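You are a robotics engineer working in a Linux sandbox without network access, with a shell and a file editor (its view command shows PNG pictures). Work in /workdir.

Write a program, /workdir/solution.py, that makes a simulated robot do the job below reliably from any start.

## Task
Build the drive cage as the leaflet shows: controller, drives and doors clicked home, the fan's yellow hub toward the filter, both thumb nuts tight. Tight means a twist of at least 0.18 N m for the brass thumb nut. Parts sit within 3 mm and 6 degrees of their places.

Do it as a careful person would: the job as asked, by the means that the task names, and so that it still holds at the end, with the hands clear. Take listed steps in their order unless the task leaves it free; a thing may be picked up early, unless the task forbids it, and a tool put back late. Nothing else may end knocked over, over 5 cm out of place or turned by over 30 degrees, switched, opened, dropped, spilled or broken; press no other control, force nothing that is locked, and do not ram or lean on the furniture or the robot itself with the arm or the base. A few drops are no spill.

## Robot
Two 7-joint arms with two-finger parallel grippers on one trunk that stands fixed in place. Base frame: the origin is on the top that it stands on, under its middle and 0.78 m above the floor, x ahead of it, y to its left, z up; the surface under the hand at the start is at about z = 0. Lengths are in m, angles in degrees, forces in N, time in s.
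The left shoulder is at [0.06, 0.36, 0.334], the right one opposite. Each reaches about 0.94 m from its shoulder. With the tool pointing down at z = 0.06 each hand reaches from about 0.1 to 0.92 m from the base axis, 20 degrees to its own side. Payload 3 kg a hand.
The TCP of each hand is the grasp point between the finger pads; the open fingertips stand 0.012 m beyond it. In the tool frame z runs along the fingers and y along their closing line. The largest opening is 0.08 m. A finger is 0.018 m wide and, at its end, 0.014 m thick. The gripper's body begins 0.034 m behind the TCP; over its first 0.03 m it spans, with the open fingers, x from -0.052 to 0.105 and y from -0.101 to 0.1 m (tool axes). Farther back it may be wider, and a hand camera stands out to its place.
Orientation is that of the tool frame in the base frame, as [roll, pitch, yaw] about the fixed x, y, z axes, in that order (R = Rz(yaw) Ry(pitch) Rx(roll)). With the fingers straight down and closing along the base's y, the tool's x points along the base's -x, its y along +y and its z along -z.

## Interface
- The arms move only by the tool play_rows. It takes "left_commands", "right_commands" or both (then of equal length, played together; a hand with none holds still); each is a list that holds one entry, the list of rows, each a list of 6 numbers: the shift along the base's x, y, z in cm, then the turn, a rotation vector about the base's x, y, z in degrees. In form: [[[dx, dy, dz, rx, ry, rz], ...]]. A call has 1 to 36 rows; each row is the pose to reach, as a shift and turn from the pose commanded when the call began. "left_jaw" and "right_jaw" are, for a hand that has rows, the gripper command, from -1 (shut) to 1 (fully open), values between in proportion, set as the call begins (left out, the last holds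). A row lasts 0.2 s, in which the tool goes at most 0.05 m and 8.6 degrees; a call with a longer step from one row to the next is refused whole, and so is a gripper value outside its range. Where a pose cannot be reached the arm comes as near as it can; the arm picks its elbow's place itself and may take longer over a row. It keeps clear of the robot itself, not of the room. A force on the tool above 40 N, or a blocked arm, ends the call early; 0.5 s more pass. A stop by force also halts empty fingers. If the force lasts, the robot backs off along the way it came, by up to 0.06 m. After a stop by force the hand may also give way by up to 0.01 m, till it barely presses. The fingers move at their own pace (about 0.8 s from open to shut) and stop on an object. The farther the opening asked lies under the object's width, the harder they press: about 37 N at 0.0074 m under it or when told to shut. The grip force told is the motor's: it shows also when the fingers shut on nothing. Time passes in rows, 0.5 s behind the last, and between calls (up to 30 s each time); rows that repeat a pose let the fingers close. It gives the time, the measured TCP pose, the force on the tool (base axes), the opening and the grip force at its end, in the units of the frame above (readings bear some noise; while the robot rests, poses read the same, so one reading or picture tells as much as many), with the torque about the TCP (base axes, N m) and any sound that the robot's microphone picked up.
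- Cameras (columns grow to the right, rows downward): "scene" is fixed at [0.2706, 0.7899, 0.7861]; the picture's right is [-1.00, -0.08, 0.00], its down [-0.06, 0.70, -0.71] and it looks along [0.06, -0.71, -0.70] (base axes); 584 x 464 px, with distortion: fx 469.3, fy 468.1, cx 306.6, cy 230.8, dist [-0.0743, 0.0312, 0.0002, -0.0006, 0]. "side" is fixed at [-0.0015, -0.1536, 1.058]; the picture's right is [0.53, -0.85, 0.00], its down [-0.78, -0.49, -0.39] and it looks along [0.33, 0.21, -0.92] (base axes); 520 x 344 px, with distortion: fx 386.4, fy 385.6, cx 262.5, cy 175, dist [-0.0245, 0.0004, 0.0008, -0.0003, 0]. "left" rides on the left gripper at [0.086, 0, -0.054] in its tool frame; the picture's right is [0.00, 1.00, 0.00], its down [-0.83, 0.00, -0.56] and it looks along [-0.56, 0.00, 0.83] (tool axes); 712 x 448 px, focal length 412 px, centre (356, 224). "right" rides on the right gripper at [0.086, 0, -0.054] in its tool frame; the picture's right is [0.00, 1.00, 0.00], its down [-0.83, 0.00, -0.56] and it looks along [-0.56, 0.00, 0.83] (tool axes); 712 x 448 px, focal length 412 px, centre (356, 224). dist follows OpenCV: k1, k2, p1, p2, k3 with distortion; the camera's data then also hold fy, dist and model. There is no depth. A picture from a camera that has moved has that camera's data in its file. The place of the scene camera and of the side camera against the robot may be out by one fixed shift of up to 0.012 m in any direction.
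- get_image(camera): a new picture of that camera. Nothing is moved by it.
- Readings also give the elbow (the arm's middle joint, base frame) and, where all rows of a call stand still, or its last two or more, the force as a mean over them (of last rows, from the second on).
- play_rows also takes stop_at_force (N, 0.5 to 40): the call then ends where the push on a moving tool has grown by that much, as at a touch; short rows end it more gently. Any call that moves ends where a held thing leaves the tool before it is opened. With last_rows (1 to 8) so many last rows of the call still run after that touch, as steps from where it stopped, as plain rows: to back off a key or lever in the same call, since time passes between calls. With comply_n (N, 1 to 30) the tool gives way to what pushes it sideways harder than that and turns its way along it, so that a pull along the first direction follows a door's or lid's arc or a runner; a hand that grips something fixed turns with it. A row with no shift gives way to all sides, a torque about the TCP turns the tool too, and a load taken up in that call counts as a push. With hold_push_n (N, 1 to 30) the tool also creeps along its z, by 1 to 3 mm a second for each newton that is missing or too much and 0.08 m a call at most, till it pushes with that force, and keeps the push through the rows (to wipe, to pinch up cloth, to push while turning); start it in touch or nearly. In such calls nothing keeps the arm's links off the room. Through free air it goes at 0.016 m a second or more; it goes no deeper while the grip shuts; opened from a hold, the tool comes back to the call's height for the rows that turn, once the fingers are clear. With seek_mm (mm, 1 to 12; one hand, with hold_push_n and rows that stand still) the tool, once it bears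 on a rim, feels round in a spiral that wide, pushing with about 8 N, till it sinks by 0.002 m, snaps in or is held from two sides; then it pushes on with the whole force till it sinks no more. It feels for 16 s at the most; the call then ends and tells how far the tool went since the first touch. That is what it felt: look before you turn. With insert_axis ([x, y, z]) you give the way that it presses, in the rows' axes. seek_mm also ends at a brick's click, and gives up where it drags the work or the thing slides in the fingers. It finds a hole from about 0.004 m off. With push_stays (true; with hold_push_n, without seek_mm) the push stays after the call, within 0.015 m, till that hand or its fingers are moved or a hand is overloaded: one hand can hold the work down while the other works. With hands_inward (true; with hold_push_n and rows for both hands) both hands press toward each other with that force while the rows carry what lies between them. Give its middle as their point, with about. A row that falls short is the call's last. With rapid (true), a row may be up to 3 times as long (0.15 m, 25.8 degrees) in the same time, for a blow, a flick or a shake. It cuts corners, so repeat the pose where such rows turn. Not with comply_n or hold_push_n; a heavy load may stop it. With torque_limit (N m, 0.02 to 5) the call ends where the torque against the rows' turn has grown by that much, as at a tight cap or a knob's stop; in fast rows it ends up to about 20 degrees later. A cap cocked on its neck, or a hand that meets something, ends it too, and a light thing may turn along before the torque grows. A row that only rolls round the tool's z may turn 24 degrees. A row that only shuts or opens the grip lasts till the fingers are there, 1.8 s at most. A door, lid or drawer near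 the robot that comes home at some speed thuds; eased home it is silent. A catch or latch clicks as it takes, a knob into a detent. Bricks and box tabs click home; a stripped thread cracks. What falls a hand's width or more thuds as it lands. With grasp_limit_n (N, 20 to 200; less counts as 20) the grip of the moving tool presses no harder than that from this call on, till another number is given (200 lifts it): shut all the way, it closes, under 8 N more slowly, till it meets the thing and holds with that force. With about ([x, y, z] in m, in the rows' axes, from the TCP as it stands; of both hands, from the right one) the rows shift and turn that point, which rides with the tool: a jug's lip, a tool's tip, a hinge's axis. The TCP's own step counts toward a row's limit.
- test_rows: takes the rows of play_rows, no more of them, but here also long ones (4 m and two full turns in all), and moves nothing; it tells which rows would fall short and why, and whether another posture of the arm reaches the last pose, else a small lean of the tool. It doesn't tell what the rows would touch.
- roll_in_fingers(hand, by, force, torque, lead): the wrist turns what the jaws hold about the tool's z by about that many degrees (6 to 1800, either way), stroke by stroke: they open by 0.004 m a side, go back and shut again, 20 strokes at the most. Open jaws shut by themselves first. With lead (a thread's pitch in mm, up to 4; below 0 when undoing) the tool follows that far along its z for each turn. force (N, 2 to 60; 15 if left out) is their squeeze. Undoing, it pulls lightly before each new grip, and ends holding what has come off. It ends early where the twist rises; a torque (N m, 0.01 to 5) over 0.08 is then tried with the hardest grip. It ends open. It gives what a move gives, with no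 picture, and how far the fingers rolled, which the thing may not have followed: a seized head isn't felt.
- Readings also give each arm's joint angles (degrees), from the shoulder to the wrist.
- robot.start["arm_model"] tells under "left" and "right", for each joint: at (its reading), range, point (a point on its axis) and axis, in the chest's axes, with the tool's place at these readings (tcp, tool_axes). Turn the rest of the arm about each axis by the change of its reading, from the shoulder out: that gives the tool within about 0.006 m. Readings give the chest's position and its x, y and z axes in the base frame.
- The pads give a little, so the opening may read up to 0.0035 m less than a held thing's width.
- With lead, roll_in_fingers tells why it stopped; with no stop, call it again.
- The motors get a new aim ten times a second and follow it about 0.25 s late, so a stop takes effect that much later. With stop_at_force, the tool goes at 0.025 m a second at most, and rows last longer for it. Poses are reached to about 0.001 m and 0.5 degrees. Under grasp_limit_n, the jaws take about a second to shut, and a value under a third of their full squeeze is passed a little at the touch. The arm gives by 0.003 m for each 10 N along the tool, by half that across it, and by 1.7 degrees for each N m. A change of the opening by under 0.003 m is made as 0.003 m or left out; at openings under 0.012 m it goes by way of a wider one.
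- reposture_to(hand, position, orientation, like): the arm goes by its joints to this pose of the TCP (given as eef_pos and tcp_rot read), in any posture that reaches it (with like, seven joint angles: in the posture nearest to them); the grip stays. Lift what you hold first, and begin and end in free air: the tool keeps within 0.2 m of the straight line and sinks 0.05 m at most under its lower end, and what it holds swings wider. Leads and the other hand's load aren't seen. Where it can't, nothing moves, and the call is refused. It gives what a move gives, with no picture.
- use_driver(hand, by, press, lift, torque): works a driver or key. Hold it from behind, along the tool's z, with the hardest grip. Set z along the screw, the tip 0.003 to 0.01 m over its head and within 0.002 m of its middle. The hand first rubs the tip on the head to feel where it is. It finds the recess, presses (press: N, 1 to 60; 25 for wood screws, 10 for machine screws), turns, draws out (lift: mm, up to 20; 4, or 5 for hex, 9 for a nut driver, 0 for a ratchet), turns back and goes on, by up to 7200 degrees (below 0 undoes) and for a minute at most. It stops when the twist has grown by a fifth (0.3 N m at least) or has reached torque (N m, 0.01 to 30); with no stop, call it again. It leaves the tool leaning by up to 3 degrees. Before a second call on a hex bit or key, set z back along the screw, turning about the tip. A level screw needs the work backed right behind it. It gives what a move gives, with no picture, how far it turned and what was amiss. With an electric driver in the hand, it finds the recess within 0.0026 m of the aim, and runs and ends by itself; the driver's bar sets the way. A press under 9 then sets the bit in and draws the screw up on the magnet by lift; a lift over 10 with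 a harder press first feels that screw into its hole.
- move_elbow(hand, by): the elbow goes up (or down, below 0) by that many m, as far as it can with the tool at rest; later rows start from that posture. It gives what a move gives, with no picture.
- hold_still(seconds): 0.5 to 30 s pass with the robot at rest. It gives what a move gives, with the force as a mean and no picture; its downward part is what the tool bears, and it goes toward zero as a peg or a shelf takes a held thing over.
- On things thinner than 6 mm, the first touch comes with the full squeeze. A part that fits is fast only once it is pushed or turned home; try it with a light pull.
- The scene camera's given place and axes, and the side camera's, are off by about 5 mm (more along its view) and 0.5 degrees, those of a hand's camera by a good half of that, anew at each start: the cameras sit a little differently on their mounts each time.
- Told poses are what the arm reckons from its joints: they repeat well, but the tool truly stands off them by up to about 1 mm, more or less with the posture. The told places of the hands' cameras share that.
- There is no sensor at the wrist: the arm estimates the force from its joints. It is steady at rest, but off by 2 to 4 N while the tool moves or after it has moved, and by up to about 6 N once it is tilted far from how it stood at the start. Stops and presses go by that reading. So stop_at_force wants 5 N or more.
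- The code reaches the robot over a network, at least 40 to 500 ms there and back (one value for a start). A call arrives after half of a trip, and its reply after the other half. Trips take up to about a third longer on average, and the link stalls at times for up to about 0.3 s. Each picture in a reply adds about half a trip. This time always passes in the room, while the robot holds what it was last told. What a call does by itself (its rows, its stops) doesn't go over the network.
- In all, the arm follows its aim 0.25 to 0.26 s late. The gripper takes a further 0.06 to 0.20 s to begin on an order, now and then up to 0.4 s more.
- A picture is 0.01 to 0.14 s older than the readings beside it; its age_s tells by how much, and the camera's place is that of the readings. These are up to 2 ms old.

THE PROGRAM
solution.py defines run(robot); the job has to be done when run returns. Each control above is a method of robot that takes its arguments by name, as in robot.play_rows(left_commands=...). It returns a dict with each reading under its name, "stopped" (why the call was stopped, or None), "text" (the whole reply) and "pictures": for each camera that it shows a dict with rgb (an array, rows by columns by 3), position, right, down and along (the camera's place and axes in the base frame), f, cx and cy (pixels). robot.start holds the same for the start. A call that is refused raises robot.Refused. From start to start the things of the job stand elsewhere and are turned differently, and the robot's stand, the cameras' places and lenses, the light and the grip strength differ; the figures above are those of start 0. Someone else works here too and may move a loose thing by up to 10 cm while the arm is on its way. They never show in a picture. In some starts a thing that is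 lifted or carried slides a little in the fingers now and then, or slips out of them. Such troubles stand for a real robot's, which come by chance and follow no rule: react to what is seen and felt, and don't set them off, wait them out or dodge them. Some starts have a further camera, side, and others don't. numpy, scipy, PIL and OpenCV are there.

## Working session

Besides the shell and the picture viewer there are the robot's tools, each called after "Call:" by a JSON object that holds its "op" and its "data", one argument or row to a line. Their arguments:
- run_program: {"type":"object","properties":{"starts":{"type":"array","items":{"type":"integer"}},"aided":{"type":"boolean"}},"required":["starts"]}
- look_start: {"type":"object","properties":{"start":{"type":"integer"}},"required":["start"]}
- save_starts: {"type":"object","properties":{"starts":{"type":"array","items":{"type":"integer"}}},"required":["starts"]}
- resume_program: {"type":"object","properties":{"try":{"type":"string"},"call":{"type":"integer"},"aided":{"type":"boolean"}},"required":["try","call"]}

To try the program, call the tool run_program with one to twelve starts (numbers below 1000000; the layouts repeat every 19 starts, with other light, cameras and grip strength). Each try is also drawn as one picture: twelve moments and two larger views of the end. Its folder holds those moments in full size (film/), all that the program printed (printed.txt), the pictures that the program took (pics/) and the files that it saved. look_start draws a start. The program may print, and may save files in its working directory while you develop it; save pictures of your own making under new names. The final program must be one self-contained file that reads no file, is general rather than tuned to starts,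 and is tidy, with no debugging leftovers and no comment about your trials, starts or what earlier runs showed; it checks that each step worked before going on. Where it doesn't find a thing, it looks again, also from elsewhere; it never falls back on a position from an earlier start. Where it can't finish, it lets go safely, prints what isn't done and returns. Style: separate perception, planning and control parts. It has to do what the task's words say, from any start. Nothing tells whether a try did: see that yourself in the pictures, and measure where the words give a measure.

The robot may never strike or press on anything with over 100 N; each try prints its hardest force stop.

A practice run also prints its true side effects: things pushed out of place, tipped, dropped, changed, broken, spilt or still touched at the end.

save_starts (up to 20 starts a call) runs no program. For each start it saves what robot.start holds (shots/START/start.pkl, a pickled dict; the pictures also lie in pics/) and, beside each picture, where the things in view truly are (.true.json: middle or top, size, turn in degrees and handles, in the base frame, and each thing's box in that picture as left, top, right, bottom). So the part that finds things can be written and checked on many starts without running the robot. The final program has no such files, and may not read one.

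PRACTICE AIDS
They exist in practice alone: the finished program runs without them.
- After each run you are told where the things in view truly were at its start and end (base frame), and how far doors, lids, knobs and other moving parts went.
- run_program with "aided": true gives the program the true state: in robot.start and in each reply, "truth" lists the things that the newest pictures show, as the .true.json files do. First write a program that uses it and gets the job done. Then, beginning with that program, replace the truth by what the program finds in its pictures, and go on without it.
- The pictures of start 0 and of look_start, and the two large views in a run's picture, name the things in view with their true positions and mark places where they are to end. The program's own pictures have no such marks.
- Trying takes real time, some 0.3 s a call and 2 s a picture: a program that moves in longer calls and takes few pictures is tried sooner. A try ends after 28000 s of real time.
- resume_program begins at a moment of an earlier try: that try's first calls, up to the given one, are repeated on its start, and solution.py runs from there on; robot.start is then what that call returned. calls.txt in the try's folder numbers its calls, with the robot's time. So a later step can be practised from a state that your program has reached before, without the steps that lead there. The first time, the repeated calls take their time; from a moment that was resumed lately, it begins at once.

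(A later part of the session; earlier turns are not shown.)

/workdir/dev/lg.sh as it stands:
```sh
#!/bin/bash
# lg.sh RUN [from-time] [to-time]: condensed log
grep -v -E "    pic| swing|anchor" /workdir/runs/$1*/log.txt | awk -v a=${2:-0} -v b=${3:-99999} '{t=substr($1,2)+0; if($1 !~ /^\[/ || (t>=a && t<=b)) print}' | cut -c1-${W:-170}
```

```bash
cd /workdir; ls runs | tail -20; W=170 dev/lg.sh 048_start54 | head -150
```

```text
043_start25
043_start26
043_start27
044_start28
044_start29
044_start30
044_start32
044_start50
044_start52
044_start53
045_start28
046_start28
047_start28
048_start38
048_start41
048_start54
048_start55
048_start56
048_start58
048_start59
[26 55] extent [[-0.03  0.82]
[82 81] mount left <-0.1 0.8 3.0|0.0 0.1 0.2> cage <339.6 29.8 -0.2|-0.0 -0.0 -89.9>
[82 86] mount right <-3.1 0.4 3.9|0.2 0.2 0.1> cage <340.0 30.4 -0.1|-0.0 0.0 -90.0>
[82 162] facing controller [(np.int64(33), np.int64(1008))]
[82 163] facing controller [(np.int64(972), np.int64(24))]
[82 268] facing fan [(np.int64(220), np.int64(8))]
[82 289]     cage 0.35 <339.8 30.1 -0.2|-0.0 -0.0 -90.0> 
[82 289]     leaflet 0.44 <710.6 57.1 0.1|-0.0 0.0 -90.6> 
[82 289]     bar 0.88 <474.4 -220.5 19.1|0.0 -0.2 93.0> 
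[82 289]     door 0.92 <195.4 -137.0 11.0|122.3 -89.7 138.7> 
[82 289]     door 0.92 <457.4 -59.5 11.0|144.0 -89.8 -63.8> 
[82 289]     door 0.87 <247.2 0.1 11.1|-175.6 -89.8 155.0> 
[82 289]     door 0.95 <273.7 -423.8 10.9|-38.8 -89.9 -170.3> 
[82 289]     controller 0.81 <231.3 370.5 63.1|0.1 -0.3 -79.5> 
[82 289]     filter 0.94 <223.4 407.7 71.9|0.2 0.2 -77.9> 
[82 289]     drive 0.79 <256.5 255.4 58.2|0.1 0.2 -77.4> 
[82 289]     drive 0.82 <250.0 284.8 58.0|0.0 0.2 -77.0> 
[82 289]     drive 0.85 <243.7 313.9 58.0|0.2 0.2 -77.7> 
[82 289]     drive 0.93 <237.3 343.0 58.0|-0.0 -0.0 -77.6> 
[82 289]     fan 0.51 <334.8 -348.3 42.9|0.2 -0.0 -84.9> 
[82 289]     nut 0.94 <196.8 -80.0 6.6|0.1 -0.1 -6.8> 
[82 289]     nut 0.76 <434.4 -317.8 10.1|2.5 1.9 -1.2> 
[122 298] track fan 0.78 384 <0.0 0.3 0.0|-0.2 -0.0 0.1>
[122 300]     cage 0.35 <339.8 30.1 -0.2|-0.0 -0.0 -90.0> 
[122 300]     leaflet 0.44 <710.6 57.1 0.1|-0.0 0.0 -90.6> 
[122 300]     bar 0.88 <474.4 -220.5 19.1|0.0 -0.2 93.0> 
[122 300]     door 0.92 <195.4 -137.0 11.0|122.3 -89.7 138.7> 
[122 300]     door 0.92 <457.4 -59.5 11.0|144.0 -89.8 -63.8> 
[122 300]     door 0.87 <247.2 0.1 11.1|-175.6 -89.8 155.0> 
[122 300]     door 0.95 <273.7 -423.8 10.9|-38.8 -89.9 -170.3> 
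[122 300]     controller 0.81 <231.3 370.5 63.1|0.1 -0.3 -79.5> 
[122 300]     filter 0.94 <223.4 407.7 71.9|0.2 0.2 -77.9> 
[122 300]     drive 0.79 <256.5 255.4 58.2|0.1 0.2 -77.4> 
[122 300]     drive 0.82 <250.0 284.8 58.0|0.0 0.2 -77.0> 
[122 300]     drive 0.85 <243.7 313.9 58.0|0.2 0.2 -77.7> 
[122 300]     drive 0.93 <237.3 343.0 58.0|-0.0 -0.0 -77.6> 
[122 300]     fan 0.78 <335.1 -348.4 42.9|0.0 -0.1 -84.8> 
[122 300]     nut 0.94 <196.8 -80.0 6.6|0.1 -0.1 -6.8> 
[122 300]     nut 0.76 <434.4 -317.8 10.1|2.5 1.9 -1.2> 
[122 300]     drive rest 0.80 <240.3 331.4 -0.4|-0.0 0.0 -77.6> 
[122 300]     fan rest 0.88 <328.3 -270.2 -0.9|0.0 0.1 -84.9> 
[122 300]     bar rest 0.94 <454.6 -221.4 -0.7|0.0 0.0 -86.9> 
[122 300] === fill controller -72.80
[130 303] facing controller [(np.int64(523), np.int64(3))]
[130 305] pick controller left <231.3 370.5 63.1|0.1 -0.3 -79.5> hold <0.0 0.0 49.0|180.0 44.0 90.0> 0.02
[136 308] track controller 0.90 113 <-0.3 0.8 -0.0|0.0 0.5 1.7>
[141 309] track controller 0.89 160 <0.0 -0.2 0.0|0.0 -0.0 0.2>
[148 311]  grip 7.50 8.00 [ 2.  -2.4  0.1]
[157 317]  observer <341.7 -67.2 326.1|180.0 20.5 -89.8>
[157 319]  held 0.89 429 <-0.1 -0.1 0.9|-0.1 0.7 0.7>
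[164 323]  held 0.81 385 <-0.0 0.0 -0.4|-0.1 0.0 0.0>
[164 323]  miss 0.92 <-0.4 -0.0 -0.3|-0.0 0.3 0.2>
[172 327]  lowered 28.39 27.00 0.00 [ 1.8 -1.5 -0.9]
[176 330]  check (0.9171367326919335, 69) <0.1 -0.1 1.3|-0.0 0.1 0.0>
[190 334]    ! play_rows stopped in row 15 (left hand): FORCE (line)  [ 0.1 -0.6  2.7] [ 0.8 -0.5  0.1]
[190 334]  pressed 20.00 1.79 [ 0.1 -0.6  2.7] 0
[196 335]    ! play_rows stopped in row 16 (left hand): FORCE (line) {'heard': 'snap'} [-0.6 -1.1  3.3] [ 0.7 -0.6  0.1]
[196 335]  pressed 27.00 0.49 [-0.6 -1.1  3.3] 1
[200 340]  check (0.881496443010496, 115) <-0.0 -0.7 0.4|-0.4 -0.0 0.1>
[200 340] === fill drive -50.00
[200 355] pick drive left <256.5 255.4 58.2|0.1 0.2 -77.4> hold <0.0 24.0 47.0|180.0 34.0 90.0> 0.01
[216 359] track drive 0.79 155 <0.6 -0.3 -0.2|-0.1 -0.3 -0.3>
[220 361] track drive 0.71 248 <-0.0 0.0 0.0|-0.1 0.1 -0.1>
[228 363]  grip 6.60 7.00 [ 1.7 -2.2 -0.3]
[240 370]  observer <341.8 -90.5 326.5|-179.7 20.7 -89.9>
[240 373]  held 0.87 480 <-0.6 0.8 0.5|0.1 0.2 -0.4>
[247 378]  held 0.91 413 <-0.1 -0.0 -0.2|0.1 -0.0 -0.1>
[247 378]  miss 1.16 <-0.4 -0.4 -0.7|0.2 0.3 -0.2>
[255 382]  lowered 25.99 25.00 0.00 [ 1.7 -2.3 -1.6]
[260 386]  check (0.997905272516768, 221) <-0.5 -0.0 2.3|0.1 0.5 0.1>
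[273 390]    ! play_rows stopped in row 15 (left hand): FORCE (line) {'heard': 'snap'} [-0.3 -1.6 -0.1] [-0.6  0.3  0.1]
[273 390]  pressed 20.00 0.48 [-0.3 -1.6 -0.1] 1
[278 393]  check (0.972949419371417, 213) <-0.5 0.2 1.3|-0.1 0.3 0.5>
[278 393] === fill drive -26.00
[278 404] pick drive left <250.0 284.8 58.0|0.0 0.2 -77.0> hold <0.0 24.0 47.0|180.0 34.0 90.0> 0.01
[293 408] track drive 0.79 153 <0.8 0.2 -0.0|-0.0 -0.1 -0.6>
[297 410] track drive 0.72 235 <-0.0 -0.0 -0.0|-0.1 0.1 -0.2>
[304 413]  grip 6.60 7.00 [ 1.8 -2.9 -0.4]
[316 419]  observer <342.4 -114.6 326.1|-179.9 20.7 -89.9>
[316 421]  held 0.86 471 <-0.8 0.3 0.7|0.1 0.2 -0.2>
[323 426]  held 0.96 471 <-0.2 0.3 -0.2|0.2 0.0 -0.2>
[323 426]  miss 1.13 <-0.6 0.0 -0.4|0.1 0.3 -0.3>
[331 430]  lowered 21.92 21.00 0.00 [ 2.1 -1.1 -1.1]
[336 433]  check (0.9978844194191324, 222) <-0.4 -0.0 2.4|0.1 0.5 0.3>
[349 437]    ! play_rows stopped in row 14 (left hand): FORCE (line) {'heard': 'snap'} [ 0.4 -1.2 -0.4] [-0.1 -0.7  0.9]
[349 437]  pressed 20.00 0.48 [ 0.4 -1.2 -0.4] 1
[354 441]  check (0.9978965958898441, 194) <-0.5 0.0 1.2|-0.2 0.4 0.3>
[354 441] === fill drive -2.00
[354 445] pick drive left <237.3 343.0 58.0|-0.0 -0.0 -77.6> hold <0.0 24.0 47.0|180.0 44.0 90.0> 0.01
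[363 447] track drive 0.78 146 <0.3 -0.3 -0.0|0.0 0.0 -0.1>
[367 449] track drive 0.74 216 <0.2 0.1 0.0|-0.1 -0.2 -0.1>
[374 451]  grip 6.60 7.00 [ 1.9 -2.4 -0.9]
[383 456]  observer <341.5 -138.7 326.0|-179.9 20.8 -90.0>
[383 462]  held 0.93 496 <-0.1 0.6 1.5|0.0 0.1 0.7>
[391 467]  held 0.91 450 <-0.3 0.1 -0.4|0.1 -0.0 0.1>
[391 467]  miss 0.73 <-0.5 -0.2 -0.2|0.1 0.2 0.1>
[399 471]  lowered 21.81 21.00 0.00 [ 1.4 -3.3 -1.6]
[404 475]  check (1.0, 185) <-0.6 0.1 2.2|-0.5 0.2 0.3>
[418 479]    ! play_rows stopped in row 17 (left hand): FORCE (line) {'heard': 'snap'} [-0.2 -1.4  1.5] [0.1 0.1 0.2]
[418 479]  pressed 20.00 0.58 [-0.2 -1.4  1.5] 1
[422 482]  check (0.9978658205249998, 193) <-0.4 0.0 1.3|-0.3 0.3 0.2>
[422 482] === fill drive 22.00
[422 483] pick drive left <243.7 313.9 58.0|0.2 0.2 -77.7> hold <0.0 12.0 43.0|180.0 34.0 90.0> 0.02
[429 486] track drive 0.73 141 <0.7 -0.5 0.0|-0.1 -0.1 0.1>
[433 490] track drive 0.70 243 <-0.0 -0.0 0.1|-0.1 0.1 -0.1>
[442 492]  grip 6.60 7.00 [ 2.  -1.8 -2.7]
[454 499]  observer <341.9 -162.6 326.8|-179.8 20.7 -90.0>
[454 501]  held 0.89 437 <0.1 0.8 0.8|0.4 0.2 0.4>
[461 507]  held 0.97 444 <-0.0 -0.2 0.0|-0.3 0.2 0.1>
[461 507]  miss 0.64 <-0.2 0.2 -0.2|-0.2 0.4 0.0>
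[469 510]  lowered 25.56 25.00 0.00 [ 2.2 -2.5 -1.6]
[474 514]  check (0.9804015499720189, 216) <-0.5 0.2 2.1|-0.1 0.5 0.2>
[488 518]    ! play_rows stopped in row 16 (left hand): FORCE (line) {'heard': 'snap'} [ 0.9 -1.3 -0.5] [-0.2 -1.3 -0.1]
[488 518]  pressed 20.00 0.58 [ 0.9 -1.3 -0.5] 1
[492 521]  check (1.0, 192) <-0.5 0.1 1.3|-0.2 0.5 0.1>
[492 521] === fill fan 52.00
[496 523] facing fan [(np.int64(109), np.int64(3))]
[496 525] pick fan right <335.1 -348.4 42.9|0.0 -0.1 -84.8> hold <0.0 0.0 30.0|-180.0 24.0 90.0> 0.03
[504 528] track fan 0.67 126 <-0.4 -0.0 0.1|0.0 0.1 -0.1>
[509 532] track fan 0.70 255 <0.4 0.1 0.0|-0.0 -0.0 -0.1>
[517 534]  grip 14.70 15.00 [1.3 0.3 2.1]
[531 542]  observer <339.8 148.5 326.2|179.7 20.6 89.8>
[531 544]  held 0.88 175 <-0.1 -0.3 0.3|0.0 0.1 0.0>
[538 549]  held 0.82 164 <-0.2 0.2 -0.3|-0.6 -0.0 -0.2>
[538 549]  miss 0.97 <0.1 0.2 -0.3|-0.7 -0.1 -0.2>
[545 552]  lowered 8.31 8.00 -0.00 [-0.2 -1.1  0. ]
[550 556]  check (0.9565392165377364, 144) <0.3 0.8 0.8|1.0 -0.3 -0.0>
[550 556] === fill filter 80.00
[550 557] pick filter left <223.4 407.7 71.9|0.2 0.2 -77.9> hold <0.0 -16.0 58.0|-180.0 -44.0 -90.0> 0.02
[558 559] track filter 0.97 80 <0.8 0.6 0.1|-0.2 -0.2 0.2>
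[562 561] track filter 0.95 160 <-0.1 0.4 0.0|-0.0 0.0 0.0>
[569 563]  grip 4.50 5.00 [ 2.3 -3.1 -0.4]
[584 571]  observer <341.5 -220.2 325.9|180.0 20.6 -90.2>
[584 573]  held 0.93 356 <0.2 -0.6 0.4|0.3 -0.1 -0.1>
[591 578]  held 0.91 415 <0.1 0.4 0.7|-0.2 -0.2 -0.1>
[591 578]  miss 1.20 <0.5 0.5 0.6|0.0 -0.2 -0.2>
[600 582]  lowered 10.75 11.00 0.00 [ 1.3 -3.2 -1.3]
[604 586]  check (0.9842385901439332, 161) <-0.5 -0.1 0.6|0.4 0.1 0.1>
[604 586] === fill door -50.00
[604 589] pick door left <247.2 0.1 11.1|-175.6 -89.8 155.0> hold <4.0 -18.0 12.0|180.0 -80.0 180.0> 0.04
[613 593] track door 0.68 122 <-0.1 -0.4 0.5|-0.4 0.2 0.0>
[621 599] track door 0.63 205 <0.1 0.0 -0.6|-0.2 0.0 0.0>
[630 601]  grip 31.20 32.00 [-0.1 -0.5  0.2]
[635 604]  held 0.97 65 <-0.1 0.4 -1.0|0.1 0.8 -0.0>
[635 605] set down <480.0 235.0 13.9|-0.0 -35.0 -30.0>
[652 613] pick door left <480.0 235.0 13.9|-0.0 -35.0 -30.0> hold <0.0 -18.0 15.0|180.0 -15.0 180.0> 0.04
[657 614] refused left [ 63.8 -25.7 -62.3 153.9 -59.7  25.9  23.7] [ 68.94 -40.42 -71.07 166.35 -72.87  28.4   33.  ] <run_path>.Refusal: the robot refused reposture_to: 
[660 615] refused left [ 63.9 -25.6 -62.3 153.8 -59.5  26.   23.6] [ 68.94 -40.42 -71.07 166.35 -72.87  28.4   33.  ] <run_path>.Refusal: the robot refused reposture_to: 
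[662 616] refused left [ 63.6 -30.5 -63.9 160.7 -63.4  24.7  27. ] [ 68.94 -40.42 -71.07 166.35 -72.87  28.4   33.  ] <run_path>.Refusal: the robot refused reposture_to: 
[664 617] refused left [ 63.6 -32.3 -63.3 160.2 -70.3  22.1  32.2] [ 68.94 -40.42 -71.07 166.35 -72.87  28.4   33.  ] <run_path>.Refusal: the robot refused reposture_to: 
```

```bash
cd /workdir; cat src/k_job.py
```

```text
# --- The job.

SURVEY = ((0.36, 0.37, 5), (0.17, 0.13, -15), (0.36, 0.12, 0), (0.56, 0.15, 18))  # x, y to the arm's side, pitch
SIDES = (((-40, -70, -10, -100), (25, 10, -10)), ((40, 70, 100, 10), (25, 10, -10)),
         ((0, 20, -20, 60, -60), (-5, -20)), ((110, -110, 85, -85, 140, -140), (35, 20)))
PUSHES, DRAG_PUSH = (20.0, 27.0, 33.0), 9.0  # newtons: pushes that click a part home, and one that drags it along
ATTEMPTS = 14
PLAINLY_SEEN = 0.75  # the share of a part's edges that leaves no doubt about its pose
SEATED, CLICKED = 0.0022, 0.0035  # how far over its seat a part may be measured: as such, and once clicked or tight


class Surveyor:
    """Points the hand cameras at the table to find the parts."""

    def __init__(self, scene, vision, planner, motion):
        self.scene, self.vision, self.planner, self.motion = scene, vision, planner, motion

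    def snap(self, arm):
        picture = self.motion.snap(arm)
        if arm.hand in self.vision.greys:
            picture.balance(self.vision.greys[arm.hand])
        return picture

    def look(self, target, views, arms=None, without=()):
        """A list with the picture from the first view that an empty hand can take; empty if there is none."""
        for arm in arms or sorted(self.motion.arms, key=lambda a: -a.side * target[1]):
            ways = self.planner.viewings(arm, np.array(target), views, self.scene.solid_room(without))
            if not arm.load and self.motion.reach_any(ways):
                return [self.snap(arm)]
        return []

    def survey(self, needed):
        """Finds the cage and the parts, and calibrates the cameras."""
        scene, vision, pictures = self.scene, self.vision, []
        for arm in self.motion.arms:
            own = [picture for x, y, pitch in SURVEY for picture in self.look(
                (x, y * arm.side, 0), [(d, yaw, pitch) for yaw, d in grid((0, 20, -20), (0.5, 0.55))], [arm])]
            vision.learn_camera(arm.hand, arm.mount, own)
            pictures += own
        scans = vision.scans(pictures)
        for kind in ("cage", "leaflet"):
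            vision.discover(scans, kind, 1)
        if not scene.of_kind("cage"):
            self.search("cage", (0.35, 0.0))
        scene.extent = table_extent(scans, scene.cage.pose[:2, 3], scene.extent)
        log("extent", np.array(scene.extent))  #D
        middle = carry(scene.cage.pose, (0, 0, 0.1))
        around = []
        for arm, yaw in grid(self.motion.arms, (-75, 0, 75, 150)):
            views = [(d, arm.side * yaw + more, 20) for more, d in grid((0, -15, 15), (0.3, 0.35))]
            around += self.look(middle, views, [arm], [scene.cage])
        vision.calibrate(around)
        pictures += around
        scans = vision.scans(pictures)
        for kind in PARTS:
            vision.discover(scans, kind, needed.count(kind))
        scene.surveyed, scene.clutter = True, clutter(scans, scene.extent, scene.solid_room())
        del scans
        for thing in scene.parts():
            vision.polish(thing, pictures)
        log_scene(self)  #D
        for thing in sorted(scene.parts(), key=lambda t: t.merit):
            if thing.merit < 0.55:
                self.inspect(thing)
        for kind in PARTS:
            for _ in range(needed.count(kind) - len(scene.of_kind(kind))):
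                likely = scene.of_kind(kind) or scene.of_kind("drive" if kind in ("controller", "filter") else "bar")
                self.search(kind, (likely or [scene.cage])[0].pose[:2, 3])
        vision.find_rests(pictures)
        log_scene(self)  #D

    def close_views(self, target, without, distances=(0.28, 0.36), sides=SIDES[:2]):
        """Pictures of a point from some sides, each given by its headings and pitches."""
        return [picture for yaws, pitches in sides for picture in self.look(
            target, [(d, yaw, pitch) for pitch, d, yaw in grid(pitches, distances, yaws)], without=without)]

    def all_round(self, target):
        """Pictures of a point from all sides that the hands get to, with the fingers out of the way."""
        for arm in self.motion.arms:
            if not arm.load:
                self.motion.set_fingers(arm, 0.08)
        return self.close_views(target, self.scene.things, sides=SIDES)

    def inspect(self, thing):
        """Looks closely at a loose thing. Where it isn't there, it is struck from the scene."""
        middle = carry(thing.pose, thing.shape.centre)
        pictures = self.close_views(middle, [thing])
        merit = pictures and self.vision.track(thing, pictures) and thing.merit
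        if pictures and merit < PLAINLY_SEEN:
            pictures += self.close_views(middle, [thing], sides=SIDES[2:])
            fallen = self.vision.find_fallen(thing.kind, pictures, thing.pose, thing)
            if fallen and fallen.merit > merit + 0.1:
                thing.pose, thing.merit, thing.facing_known = fallen.pose, fallen.merit, False
            elif not merit:
                self.scene.things.remove(thing)
        log_truth(thing)  #D
        return thing in self.scene.things

    def inspect_around(self, things):
        """Looks closely at some things and at the loose parts next to them."""
        for thing in things + self.scene.next_to(things):
            thing.inspected = True
            if not self.inspect(thing):
                self.scene.lost.append(thing)

    def settle_facing(self, thing):
        """Looks at a plate's faces to tell which way it is turned."""
        target, normal, pictures = carry(thing.pose, thing.shape.centre), heading(thing.pose), []
        for side in (180, 0):
            views = [(d, wrapped(normal + side + more), pitch)
                     for pitch, more, d in grid((35, 22), both_ways(25, 45), (0.26, 0.34))]
            pictures += self.look(target, views, without=[thing])
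            if pictures and self.vision.faces_right_way(thing, pictures[-1:]):
                break
        else:
            if not self.inspect(thing):
                self.scene.lost.append(thing)
                raise Trouble("it isn't where it was")
            self.vision.faces_right_way(thing, pictures + self.all_round(target), surely=False)
        thing.facing_known = True

    def cage_views(self, place):
        """Yields growing lists of pictures of a place: from where the hands are, then from more sides."""
        pictures = [self.snap(arm) for arm in self.motion.arms if not arm.load]
        yield pictures
        target = carry(self.scene.cage.pose, [*place.pose[:2, 3], RIM * MM])
        for yaws in ((-60, -90, -30), (60, 90, 30), (0, 180)):
            pictures = pictures + self.look(target, [(d, yaw, pitch) for pitch, d, yaw in grid(
                (25, 10), (0.24, 0.3), yaws)], without=self.scene.things)
            yield pictures[-3:]

    def height_over_seat(self, thing):
        """How far over its seat a part is seen. Where it isn't seen in its place at all, it counts as lost."""
        for pictures in self.cage_views(thing.place):
            rise = self.vision.rise_in_place(thing, pictures)
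            if rise is not None:
                log_truth(thing)  #D
                return rise
        self.scene.lose(thing)
        raise Trouble("it isn't in its place")

    def find_again(self, lost, places):
        """Finds a lost part: in a free place that it may have fallen into, or else on the table."""
        cage = self.scene.cage
        for place in places:
            seat = Thing(lost.kind, cage.pose @ place.pose)
            if (place.kind == lost.kind != "nut" and not self.scene.occupant(place)
                    and np.linalg.norm((seat.pose - lost.pose)[:2, 3]) < 0.04):
                seat.place = place
                if any(self.vision.rise_in_place(seat, pictures) is not None
                       for pictures in itertools.islice(self.cage_views(place), 2)):
                    self.scene.things.append(seat)
                    break
        else:
            found = self.search(lost.kind, lost.pose[:2, 3], self.scene.landing(lost))
            if gap_between(found.pose, lost.pose)[0] < 0.005:
                found.tries, found.set_down, found.hard_to_see = lost.tries, lost.set_down, True
        self.scene.lost.remove(lost)

    def search_views(self, near):
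        """Yields lists of pictures of the table, from a point outward."""
        yield self.close_views((*near, 0.02), self.scene.things, (0.36, 0.44))
        (low, far), (right, left) = self.scene.extent
        spots = grid(np.linspace(max(low, 0.08), far - 0.2, 3), np.linspace(right + 0.12, left - 0.12, 4))
        spots.sort(key=lambda spot: np.linalg.norm(spot - near))
        for yaws, spot in grid(((0, 30, -30), (90, -90, 60, -60)), spots):
            yield self.look((*spot, 0.0), [(d, yaw, pitch) for pitch, d, yaw in grid(
                (5, 25, -15), (0.4, 0.5), yaws)], without=self.scene.things)

    def search(self, kind, near, guess=None):
        """Looks over the table until one more thing of a kind is found: in one of its stances, or else lying anyhow,
        at a guessed pose or wherever its tints show."""
        scene, vision, guesses, examined = self.scene, self.vision, [] if guess is None else [guess], []
        for pictures in filter(None, self.search_views(np.array(near))):
            for thing in vision.discover(vision.scans(pictures), kind, 1):
                log("found", kind, thing.merit, thing.pose)  #D
                if (kind == "cage" or len(pictures) > 1 and vision.track(thing, pictures) and thing.merit > PLAINLY_SEEN
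                        or self.inspect(thing)):
                    log_truth(thing)  #D
                    return thing
            spot = None if kind == "cage" else stray_spot(kind, vision.strays(pictures), scene.extent, examined)
            if spot is not None:
                examined.append(spot)
                guesses.append(shift(*spot))
            while guesses:
                guess = guesses.pop(0)
                close = self.all_round(guess[:3, 3])
                if close and (thing := vision.find_fallen(kind, close, guess)):
                    scene.things.append(thing)
                    log_truth(thing)  #D
                    for other in scene.next_to([thing]):
                        vision.track(other, close)
                    return thing
        raise Trouble(f"the {kind} can't be found")


class Handler:
    """Picks parts up and sets them down."""

    def __init__(self, scene, vision, planner, motion, surveyor):
        self.scene, self.vision, self.planner, self.motion, self.surveyor = scene, vision, planner, motion, surveyor
        self.last_arm = None

    def pick(self, thing, grasp, way):
        """Takes a part, following it in the hand's pictures. Returns early where it has to be planned anew."""
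        arm, motion, planned = way.arm, self.motion, thing.pose
        log("pick", thing.kind, arm.hand, thing.pose, "hold", grasp.hold, grasp.opening)  #D
        thing.tries.append((arm, grasp))
        motion.set_fingers(arm, grasp.opening)
        motion.reach(way)
        pictures, away = [], unit((way.poses[0] - way.poses[1])[:3, 3])
        trusted, thing.hard_to_see = thing.hard_to_see, False
        for back in (0.055, 0.015):
            pictures.append(self.surveyor.snap(arm))
            if not (self.vision.track(thing, pictures) or self.vision.track(thing, pictures[-1:]) or trusted):
                self.scene.lose(thing)
                raise Trouble("it isn't where it was")
            log_truth(thing)  #D
            grasp = self.planner.grasp_again(arm, thing, grasp, planned)
            if grasp is None:
                return motion.rise(arm)
            if not motion.move(arm, shift(*away * back) @ thing.pose @ grasp.hold, step=0.02, opening=grasp.opening,
                               guard=TOUCH + 3):
                raise Trouble("the hand met something")
        if not motion.move(arm, thing.pose @ grasp.hold, step=0.005, guard=TOUCH):
            raise Trouble("the fingers met something")
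        motion.move(arm, arm.aim, opening=0.0)
        log(" grip", arm.gap / MM, grasp.width / MM, arm.force)  #D
        if not grasp.fits(arm.gap):
            motion.move(arm, arm.aim, opening=grasp.opening)
            raise Trouble("the fingers didn't close on it")
        thing.pose = swivelled(thing.pose, grasp.skew, arm.tool[:3, 3])
        arm.take(thing, grasp)
        self.last_arm = arm
        if not motion.move(arm, shift(z=LIFT) @ arm.aim, step=0.005, guard=TOUCH + 6):
            self.release(arm)
            raise Trouble("it doesn't come up freely")
        thing.tries = []
        motion.move(arm, shift(*(way.poses[-1] - way.poses[1])[:2, 3]) @ raised(arm.aim, arm.gear()), step=0.03)

    def measure(self, arm, observer=None, anew=True):
        """Finds out how the held part sits in the fingers; unless `anew`, that is nearly known. Returns how well the
        pictures bear it out."""
        thing = arm.load
        pictures = [self.surveyor.snap(a) for a in (arm, observer) if a]
        sights = [self.vision.anchored(p, [thing]) if observer else self.vision.sight(p, [thing]) for p in pictures]
        fit = self.vision.held_pose(thing, arm.tool, sights, anew)
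        log(" held", fit.support, fit.count, inverse(thing.pose) @ fit.pose)  #D
        if fit.support < 0.45 * anew or not arm.holds_well():
            thing.doubts += 1
            raise Trouble("it can't be made out in the fingers")
        thing.pose = fit.pose
        arm.take(thing, arm.grasp)
        log_truth(thing)  #D
        return fit.support

    def set_down(self, arm, place):
        """Lays the held part on the table, so that it can be taken in a better way."""
        thing, motion = arm.load, self.motion
        if not arm.grasp.rough:
            self.measure(arm)
        plan = next(filter(None, (self.planner.setting_down(arm, thing, arm.grasp, place, aim) for aim in AIMS)), None)
        if plan is None:
            return self.put_away(arm)
        pose, way = plan
        log("set down", pose)  #D
        motion.reach(way)
        if not motion.move(arm, shift(z=0.015) @ way.poses[1], step=0.02, guard=TOUCH):
            thing.doubts += 1
            raise Trouble("it met something on the way down")
        motion.move(arm, way.poses[1], step=0.005, guard=TOUCH)
        self.release(arm)
        thing.pose = pose
        thing.set_down.append(pose)
        motion.move(arm, way.poses[2], step=0.02)
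        if not stays(thing.kind, pose):
            self.scene.lose(thing)

    def drag(self, thing, way):
        """Presses on a part with the shut fingertips and draws it over the table."""
        arm, motion, (_, touch, moved, _) = way.arm, self.motion, way.poses
        log("drag", thing.kind, arm.hand, touch, moved)  #D
        motion.set_fingers(arm, 0.0)
        motion.reach(way)
        self.scene.lose(thing)
        if (motion.move(arm, shift(z=0.012) @ touch, step=0.015, guard=TOUCH)
                and not motion.move(arm, shift(z=-0.008) @ touch, step=0.002, guard=TOUCH)):
            motion.wipe(arm, (moved - touch)[:2, 3], DRAG_PUSH)
            thing.pose = moved @ inverse(touch) @ thing.pose
        motion.move(arm, raised(arm.aim, arm.gear()), step=0.02)

    def put_away(self, arm):
        """Lowers what the fingers hold, however it sits in them, until it touches the table, and lets go."""
        thing, motion = arm.load, self.motion
        way = motion.reach_any(self.planner.lowerings(arm, thing))
        if way is None:
            raise Trouble("there is no room to set it down")
        log("put away", way.poses[1])  #D
        motion.move(arm, way.poses[1], step=0.005, guard=TOUCH)
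        arm.load = arm.grasp = None
        self.scene.lose(thing)
        motion.move(arm, arm.aim, opening=min(0.08, arm.gap + 0.03))
        motion.move(arm, way.poses[0], step=0.02)

    def release(self, arm):
        opening = arm.grasp.released()
        if not arm.holds_well():
            raise Trouble("it has slid in the fingers")
        arm.load = arm.grasp = None
        self.motion.move(arm, arm.aim, opening=opening)

    def recover(self):
        """Notes what has left the fingers, brings both hands up into free air, and gets rid of a doubtful hold."""
        for arm in self.motion.arms:
            if arm.load and arm.gap < EMPTY_GAP:
                self.scene.lose(arm.load)
                arm.load = arm.grasp = None
            if not arm.load and arm.gap > arm.opening + 2 * MM:
                self.motion.move(arm, arm.aim, opening=arm.gap + RELEASE)
            self.motion.rise(arm)
        for arm in self.motion.arms:
            if arm.load and (arm.load.doubts > 1 or not arm.holds_well()):
                self.put_away(arm)


class Job:
    """Takes the parts to their places one after the other."""

    def __init__(self, robot):
        self.scene, self.arms = Scene(), [Arm(hand, robot.start) for hand in HANDS]
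        self.vision, self.planner = Vision(self.scene), Planner(self.scene, self.arms)
        self.motion = Motion(robot, self.arms, self.planner)
        self.surveyor = Surveyor(self.scene, self.vision, self.planner, self.motion)
        self.handler = Handler(self.scene, self.vision, self.planner, self.motion, self.surveyor)
        self.places, self.done, self.clicks_before = leaflet_places(), 0, 0

    def build(self):
        self.survey()
        for place in self.places[self.done:]:
            self.fill(place)
            self.done += 1

    def survey(self):
        """Finds the cage and the parts, beginning anew once after a trouble."""
        if self.scene.surveyed:  #D
            return  #D
        needed = [place.kind for place in self.places]
        try:
            self.surveyor.survey(needed)
        except Trouble as trouble:
            log("TROUBLE", trouble)  #D
            print(f"Looking anew: {trouble}")
            self.handler.recover()
            self.scene.forget()
            self.surveyor.survey(needed)

    def fill(self, place):
        """Gets a part into a place and home, trying anew after each trouble."""
        self.clicks_before = self.motion.clicks
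        for attempt in range(ATTEMPTS):
            try:
                log("=== fill", place.kind, place.pose[0, 3] / MM)  #D
                if attempt:
                    self.handler.recover()
                for _ in range(12):
                    if self.scene.occupant(place):
                        return self.seat(self.scene.occupant(place))
                    self.advance(place)
                raise Trouble("no hand gets a good hold of it")
            except Trouble as trouble:
                log("TROUBLE", trouble)  #D
                print(f"{place.kind}: {trouble}")
        raise Trouble(f"the {place.kind} doesn't go into its place")

    def advance(self, place):
        """Takes the next step toward filling a place."""
        arm = next((arm for arm in self.arms if arm.load), None)
        loose = [thing for thing in self.scene.of_kind(place.kind) if thing.place is None]
        loose = [thing for thing in loose if not thing.boxes().clears(self.scene.cage.boxes(), 0.003)] or loose
        if arm and not arm.holds_well():
            raise Trouble("it has slid in the fingers")
        if arm and self.planner.placing(arm, place.kind, arm.grasp, place):
            self.insert(arm, place)
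        elif arm:
            self.handler.set_down(arm, place)
        elif self.scene.lost:
            self.surveyor.find_again(self.scene.lost[0], self.places[self.done:])
        elif unsure := [thing for thing in loose if rivals_of(thing) and not thing.facing_known]:
            self.surveyor.settle_facing(unsure[0])
        elif plan := self.planner.next_pick(loose, place, self.handler.last_arm):
            self.handler.pick(*plan)
        elif plan := next(((t, way) for t in loose if t.inspected and (way := self.planner.dragging(t))), None):
            self.handler.drag(*plan)
        else:
            self.surveyor.inspect_around(loose)
            raise Trouble("no hand can take it as it lies")

    def insert(self, arm, place):
        """Lines the held part up over its place, lowers it into the cage and lets go."""
        thing, motion, handler = arm.load, self.motion, self.handler
        motion.reach(way := self.planner.placing(arm, place.kind, arm.grasp, place))
        view = motion.reach_any(self.planner.observings(way, place), may_disturb=False)
        observer = view and view.arm
        log(" observer", observer and observer.tool)  #D
        seated = self.scene.cage.pose @ place.pose @ way.symmetry
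        hover = shift(z=place.entry + HOVER) @ seated
        handler.measure(arm, observer)
        way = self.planner.placing(arm, place.kind, arm.grasp, place, [way.symmetry])
        if way is None or gap_between(arm.aim, way.poses[0])[1] > 15:
            return
        if not (motion.move(arm, way.poses[0], guard=TOUCH + 6)
                and motion.move(arm, way.poses[1], step=0.015, guard=TOUCH)):
            thing.doubts += 1
            raise Trouble("it met something over the cage")
        for _ in range(3):
            if handler.measure(arm, observer, anew=False) < 0.5:
                handler.measure(arm, observer)
            corners = thing.shape.corners
            miss = np.linalg.norm(carry(thing.pose, corners) - carry(hover, corners), axis=1).max()
            log(" miss", miss / MM, inverse(hover) @ thing.pose)  #D
            rise = self.planner.lowest_rise(arm, arm.grasp, place, seated)
            if rise is None or miss > 0.02:
                return motion.rise(arm)
            motion.move(arm, hover @ arm.grasp.hold, step=0.012, guard=TOUCH)
            if miss < 2.5 * MM:
                break
        self.lower(arm, place, seated, rise)
        if place.kind == "nut":
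            return self.start_nut(arm, place)
        handler.release(arm)
        thing.pose, thing.place = seated, place
        motion.move(arm, shift(z=0.02) @ arm.aim, step=0.01)
        motion.move(arm, raised(arm.aim, arm.gear()))

    def lower(self, arm, place, seated, rise):
        """Lowers the held part into its place, to a height over its seat. Where it catches, it is tried a little
        to either side; once in its mouth it gets a firmer push. A door that is well in its mouth slides in alone."""
        push, over, offsets = TOUCH, MM * place.clicks, np.array([0, -1, -2, 1, 0]) * arm.side * MM
        for attempt, aside in enumerate(offsets):
            home = seated @ shift(x=aside) @ arm.grasp.hold
            if attempt:
                self.motion.move(arm, shift(z=arm.tool[2, 3] - home[2, 3] + 2 * MM) @ home, step=0.005)
            self.motion.move(arm, shift(z=rise + over) @ home, step=0.005, guard=push)
            height = arm.load.pose[2, 3] - seated[2, 3]
            log(" lowered", height / MM, rise / MM, aside / MM, arm.force)  #D
            if height < rise + 2.5 * MM or attempt and place.kind == "door" and height < place.entry - 1.8 * MM:
                return
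            if height < place.entry - 0.7 * MM:
                push, over = PUSHES[0], 0.0 if rise > MM else -4 * MM
        arm.load.doubts += 1
        raise Trouble("it caught on the way in")

    def seat(self, thing):
        """Gets a part that is in its place all the way home; one that sticks out is to be taken out again."""
        felt = np.inf
        for attempt in range(4):
            rise = self.surveyor.height_over_seat(thing)
            if self.is_home(thing, rise, felt, attempt):
                return
            if thing.kind == "nut":
                self.tighten(thing, rise)
            elif attempt < 3:
                felt = self.press(thing, rise)
        if thing.kind == "door" or thing.kind != "nut" and rise > 2 * CLICKED:
            thing.pose, thing.place = shift(z=rise) @ thing.pose, None
        raise Trouble("it doesn't go home")

    def is_home(self, thing, seen, felt, presses):
        """Judges by a part's click or twist, and by how far over its seat it was seen and felt. A part that should
        click and hasn't been heard to must have stayed on its seat under the hardest pushes."""
        if thing.tight or thing.place.clicks and self.motion.clicks > self.clicks_before:
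            return min(seen, felt) < CLICKED and seen < 2 * CLICKED
        if thing.place.clicks:
            return presses > 1 and felt < 0.8 * SEATED and seen < CLICKED
        return thing.kind != "nut" and min(seen, felt) < SEATED and seen < 2 * CLICKED

    def press(self, thing, rise):
        """Presses on a part with the shut fingertips, harder until it clicks. Returns how far over its seat they
        felt it; infinite if they didn't."""
        motion = self.motion
        way = self.planner.pressing(thing, rise, self.handler.last_arm)
        if way is None:
            raise Trouble("no hand can press it")
        arm, (above, touch, home) = way.arm, way.poses
        motion.reach(way)
        motion.set_fingers(arm, 0.0)
        motion.move(arm, shift(z=0.006) @ touch, step=0.01, guard=TOUCH)
        for push in PUSHES if thing.place.clicks else (TOUCH,):
            motion.move(arm, shift(z=-0.016) @ home, step=0.001, guard=push)
            felt = arm.tool[2, 3] - home[2, 3]
            log(" pressed", push, felt / MM, arm.force, motion.clicks - self.clicks_before)  #D
            motion.move(arm, shift(z=0.005) @ arm.aim)
            if motion.clicks > self.clicks_before:
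                break
        motion.move(arm, shift(z=0.02) @ touch, step=0.02)
        motion.move(arm, above)
        return felt if felt > -CLICKED else np.inf

    def start_nut(self, arm, place):
        """Turns the held nut onto the thread of its stud."""
        thing, motion = arm.load, self.motion
        if not arm.holds_well():
            raise Trouble("it has left the fingers")
        arm.load = arm.grasp = None
        thing.pose, thing.place = self.scene.cage.pose @ place.pose, place
        motion.screw(arm, 540)
        motion.move(arm, shift(z=0.03) @ arm.aim, step=0.01, opening=NUT_OPENING)
        motion.move(arm, raised(arm.aim, arm.gear()))

    def tighten(self, thing, rise):
        """Runs a started nut down until its twist rises, and measures the twist again on a new grip."""
        motion = self.motion
        way = self.planner.screwing(thing, rise, self.handler.last_arm)
        if way is None:
            raise Trouble("no hand can turn it")
        arm = way.arm
        motion.reach(way)
        motion.set_fingers(arm, NUT_OPENING)
        if not motion.move(arm, way.poses[1], step=0.01, guard=TOUCH):
            raise Trouble("the fingers met something")
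        for turns in np.diff(np.r_[np.arange(0, rise / MM / NUT_LEAD + 1.4, 2.5), rise / MM / NUT_LEAD + 1.5]):
            if motion.screw(arm, 360 * turns):
                break
        thing.tight = any(motion.wrench(arm, share * NUT_TWIST) for share in (1.0, 0.9, 0.8, 0.8))
        motion.move(arm, shift(z=0.03) @ arm.aim, step=0.01)
        motion.move(arm, raised(arm.aim, arm.gear()))

    def finish(self):
        """Sets down what is still held, and takes both hands clear."""
        for _ in range(3):
            try:
                self.handler.recover()
                for arm in self.arms:
                    if arm.load:
                        self.handler.put_away(arm)
                for arm in self.arms:
                    self.motion.park(arm)
                return
            except Trouble as trouble:
                print(f"Clearing up: {trouble}")


def run(robot):
    job = Job(robot)
    log_begin(job, robot)  #D
    try:
        job.build()
        print("The drive cage is built.")
    except Trouble as trouble:
        print(f"Stopped: {trouble}")
        print("Not done:", ", ".join(place.kind for place in job.places[job.done:]))
    finally:
        job.finish()
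```

```bash
cd /workdir; W=170 dev/lg.sh 048_start54 652 1000 | head -120; grep -il "leant\|blocked" runs/048_*/printed.txt; grep -c refused runs/04[3-8]_*/printed.txt
```

```text
[652 613] pick door left <480.0 235.0 13.9|-0.0 -35.0 -30.0> hold <0.0 -18.0 15.0|180.0 -15.0 180.0> 0.04
[657 614] refused left [ 63.8 -25.7 -62.3 153.9 -59.7  25.9  23.7] [ 68.94 -40.42 -71.07 166.35 -72.87  28.4   33.  ] <run_path>.Refusal: the robot refused reposture_to: 
[660 615] refused left [ 63.9 -25.6 -62.3 153.8 -59.5  26.   23.6] [ 68.94 -40.42 -71.07 166.35 -72.87  28.4   33.  ] <run_path>.Refusal: the robot refused reposture_to: 
[662 616] refused left [ 63.6 -30.5 -63.9 160.7 -63.4  24.7  27. ] [ 68.94 -40.42 -71.07 166.35 -72.87  28.4   33.  ] <run_path>.Refusal: the robot refused reposture_to: 
[664 617] refused left [ 63.6 -32.3 -63.3 160.2 -70.3  22.1  32.2] [ 68.94 -40.42 -71.07 166.35 -72.87  28.4   33.  ] <run_path>.Refusal: the robot refused reposture_to: 
[666 617] refused left [ 63.7 -33.2 -63.2 160.  -72.1  21.2  33.5] [ 68.94 -40.42 -71.07 166.35 -72.87  28.4   33.  ] <run_path>.Refusal: the robot refused reposture_to: 
[668 617] refused left [ 63.5 -33.  -62.9 159.8 -72.6  20.7  34.1] [ 68.94 -40.42 -71.07 166.35 -72.87  28.4   33.  ] <run_path>.Refusal: the robot refused reposture_to: 
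[669 618] refused left [ 63.1 -32.9 -62.7 159.9 -73.4  20.   34.8] [ 68.94 -40.42 -71.07 166.35 -72.87  28.4   33.  ] <run_path>.Refusal: the robot refused reposture_to: 
[671 619] refused left [ 63.  -33.2 -62.6 159.9 -73.1  20.3  34.5] [ 68.94 -40.42 -71.07 166.35 -72.87  28.4   33.  ] <run_path>.Refusal: the robot refused reposture_to: 
[671 619] TROUBLE there is no free way for the left arm
[671 619] === fill door -50.00
[675 620] pick door right <480.0 235.0 13.9|-0.0 -35.0 -30.0> hold <0.0 -18.0 15.0|180.0 15.0 0.0> 0.04
[685 623] track door 1.00 177 <-0.4 0.3 0.3|-0.1 -0.0 0.1>
[692 626] track door 0.90 320 <-0.1 0.2 0.1|-0.1 -0.1 0.0>
[700 628]  grip 31.20 32.00 [-0.4  1.1  0.8]
[710 633]  observer <339.1 250.3 325.5|-179.9 20.6 89.8>
[710 635]  held 0.79 204 <-0.1 -0.4 0.4|-0.1 -0.3 0.4>
[717 640]  held 0.77 133 <-0.1 -0.0 -0.1|0.1 -0.1 0.3>
[717 640]  miss 0.86 <0.3 -0.6 -0.0|-0.1 0.1 0.3>
[722 642]  lowered 1.20 0.00 -0.00 [ 0.7 -1.2  2.9]
[726 646]  check (0.7341150917266306, 198) <-0.5 -0.1 1.2|-0.7 -0.2 1.0>
[739 650]    ! play_rows stopped in row 17 (right hand): FORCE (line) {'heard': 'snap'} [ 0.3 -1.1 -0.5] [0.7 0.5 1.7]
[739 650]  pressed 20.00 -0.22 [0.7 0.5 1.7] 1
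[743 654]  check (0.9049624296250781, 195) <-0.3 0.2 -0.2|-0.8 0.6 0.7>
[743 654] === fill door -26.00
[743 655] pick door right <195.4 -137.0 11.0|122.3 -89.7 138.7> hold <6.0 -18.0 13.0|180.0 -70.0 180.0> 0.04
[753 658] track door 0.83 149 <-0.0 0.3 0.3|-0.7 0.1 0.3>
[760 661] track door 0.82 295 <0.1 -0.0 -0.2|0.0 0.0 0.2>
[767 662]  grip 31.20 32.00 [0.8 1.2 0.8]
[772 665]  held 1.00 90 <0.7 0.2 -0.1|0.1 -0.4 -0.1>
[772 666] set down <630.0 -275.0 13.9|0.0 -35.0 -90.0>
[791 675] pick door right <630.0 -275.0 13.9|0.0 -35.0 -90.0> hold <0.0 -18.0 15.0|180.0 15.0 0.0> 0.04
[796 677] track door 1.00 177 <-0.7 0.3 0.4|-0.1 0.0 0.0>
[803 679] track door 0.82 289 <-0.1 0.0 0.0|-0.0 0.0 0.3>
[810 681]  grip 31.20 32.00 [0.8 1.  1. ]
[819 686]  observer <339.1 226.1 325.6|-179.9 20.6 89.9>
[819 688]  held 0.79 238 <-0.5 -0.5 0.2|-0.0 -0.3 0.3>
[826 692]  held 0.71 137 <0.2 0.0 0.1|-0.2 -0.4 0.2>
[826 692]  miss 0.70 <-0.1 0.4 0.3|-0.2 -0.4 0.1>
[831 694]  lowered 3.14 0.00 -0.00 [-0.6 -2.9  6.9]
[834 696]  lowered 0.86 0.00 1.00 [-3.9 -1.1 11.9]
[839 700]  check (0.8727586100504463, 134) <-0.2 0.3 1.0|-0.3 0.6 0.7>
[851 704]    ! play_rows stopped in row 16 (right hand): FORCE (line) {'heard': 'snap'} [ 0.7 -1.1  0.5] [-0.6 -0.4  1.8]
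[851 704]  pressed 20.00 -0.32 [-0.6 -0.4  1.8] 1
[855 707]  check (0.9399426331642574, 182) <-0.2 0.2 -0.3|-0.6 0.9 0.4>
[855 707] === fill door -2.00
[855 713] pick door right <457.4 -59.5 11.0|144.0 -89.8 -63.8> hold <3.0 5.1 -0.1|89.9 0.0 -89.9> 0.04
[868 717] track door 0.71 106 <-0.0 -0.2 -0.0|0.0 0.1 0.1>
[876 725] track door 0.68 223 <0.1 -0.0 0.1|-0.1 -0.0 -0.1>
[885 728]  grip 28.20 28.90 [ 0.5  0.  -0.3]
[889 731] set down <630.0 -275.0 11.0|90.0 -90.0 0.0>
[904 738] pick door right <630.0 -275.0 11.0|90.0 -90.0 0.0> hold <4.0 -18.0 12.0|180.0 -80.0 180.0> 0.04
[908 740] track door 0.83 154 <-0.0 -0.2 -1.2|-0.4 0.0 0.1>
[916 743] track door 0.81 298 <0.1 -0.1 -0.1|-0.3 0.0 0.2>
[923 744]  grip 31.20 32.00 [-0.4  0.5  0.3]
[927 747]  held 1.00 64 <0.3 0.6 -1.3|0.0 0.3 -0.2>
[927 748] set down <630.0 -275.0 13.9|0.0 -35.0 -150.0>
[946 757] pick door right <630.0 -275.0 13.9|0.0 -35.0 -150.0> hold <0.0 -18.0 15.0|180.0 15.0 0.0> 0.04
[953 760] track door 0.99 175 <-0.4 -0.6 0.3|0.0 0.0 0.1>
[960 762] track door 0.87 310 <-0.1 0.1 -0.0|-0.2 -0.0 -0.0>
[967 764]  grip 31.20 32.00 [ 0.5 -0.1 -0.2]
[976 769]  observer <339.0 202.7 325.7|-179.9 20.6 90.0>
[976 771]  held 0.77 216 <-0.1 -1.0 0.6|0.4 -0.2 0.4>
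[983 776]  held 0.62 101 <-0.2 0.3 0.1|-0.3 -0.6 0.3>
[983 776]  miss 0.89 <-0.4 0.3 -0.4|-0.2 -0.6 0.3>
[988 777]    ! play_rows stopped in row 4 (right hand): FORCE (line)  [ 0.8 -0.1 -0.4] [-0.6 -0.7 -0.7]
[988 777]  lowered 3.19 0.00 -0.00 [-0.6 -0.7 -0.7]
[991 779]  lowered 2.15 0.00 1.00 [-4.7 -1.3 11.3]
[996 783]  check (0.8866979675730883, 161) <0.2 0.1 0.9|-0.4 0.3 0.7>
runs/043_start20/printed.txt:0
runs/043_start21/printed.txt:0
runs/043_start23/printed.txt:0
runs/043_start24/printed.txt:0
runs/043_start25/printed.txt:0
runs/043_start26/printed.txt:0
runs/043_start27/printed.txt:0
runs/044_start28/printed.txt:0
runs/044_start29/printed.txt:0
runs/044_start30/printed.txt:0
runs/044_start32/printed.txt:0
runs/044_start50/printed.txt:0
runs/044_start52/printed.txt:0
runs/044_start53/printed.txt:0
runs/045_start28/printed.txt:0
runs/046_start28/printed.txt:0
runs/047_start28/printed.txt:0
runs/048_start38/printed.txt:0
runs/048_start41/printed.txt:0
runs/048_start54/printed.txt:0
runs/048_start55/printed.txt:0
runs/048_start56/printed.txt:0
runs/048_start58/printed.txt:0
runs/048_start59/printed.txt:0
```

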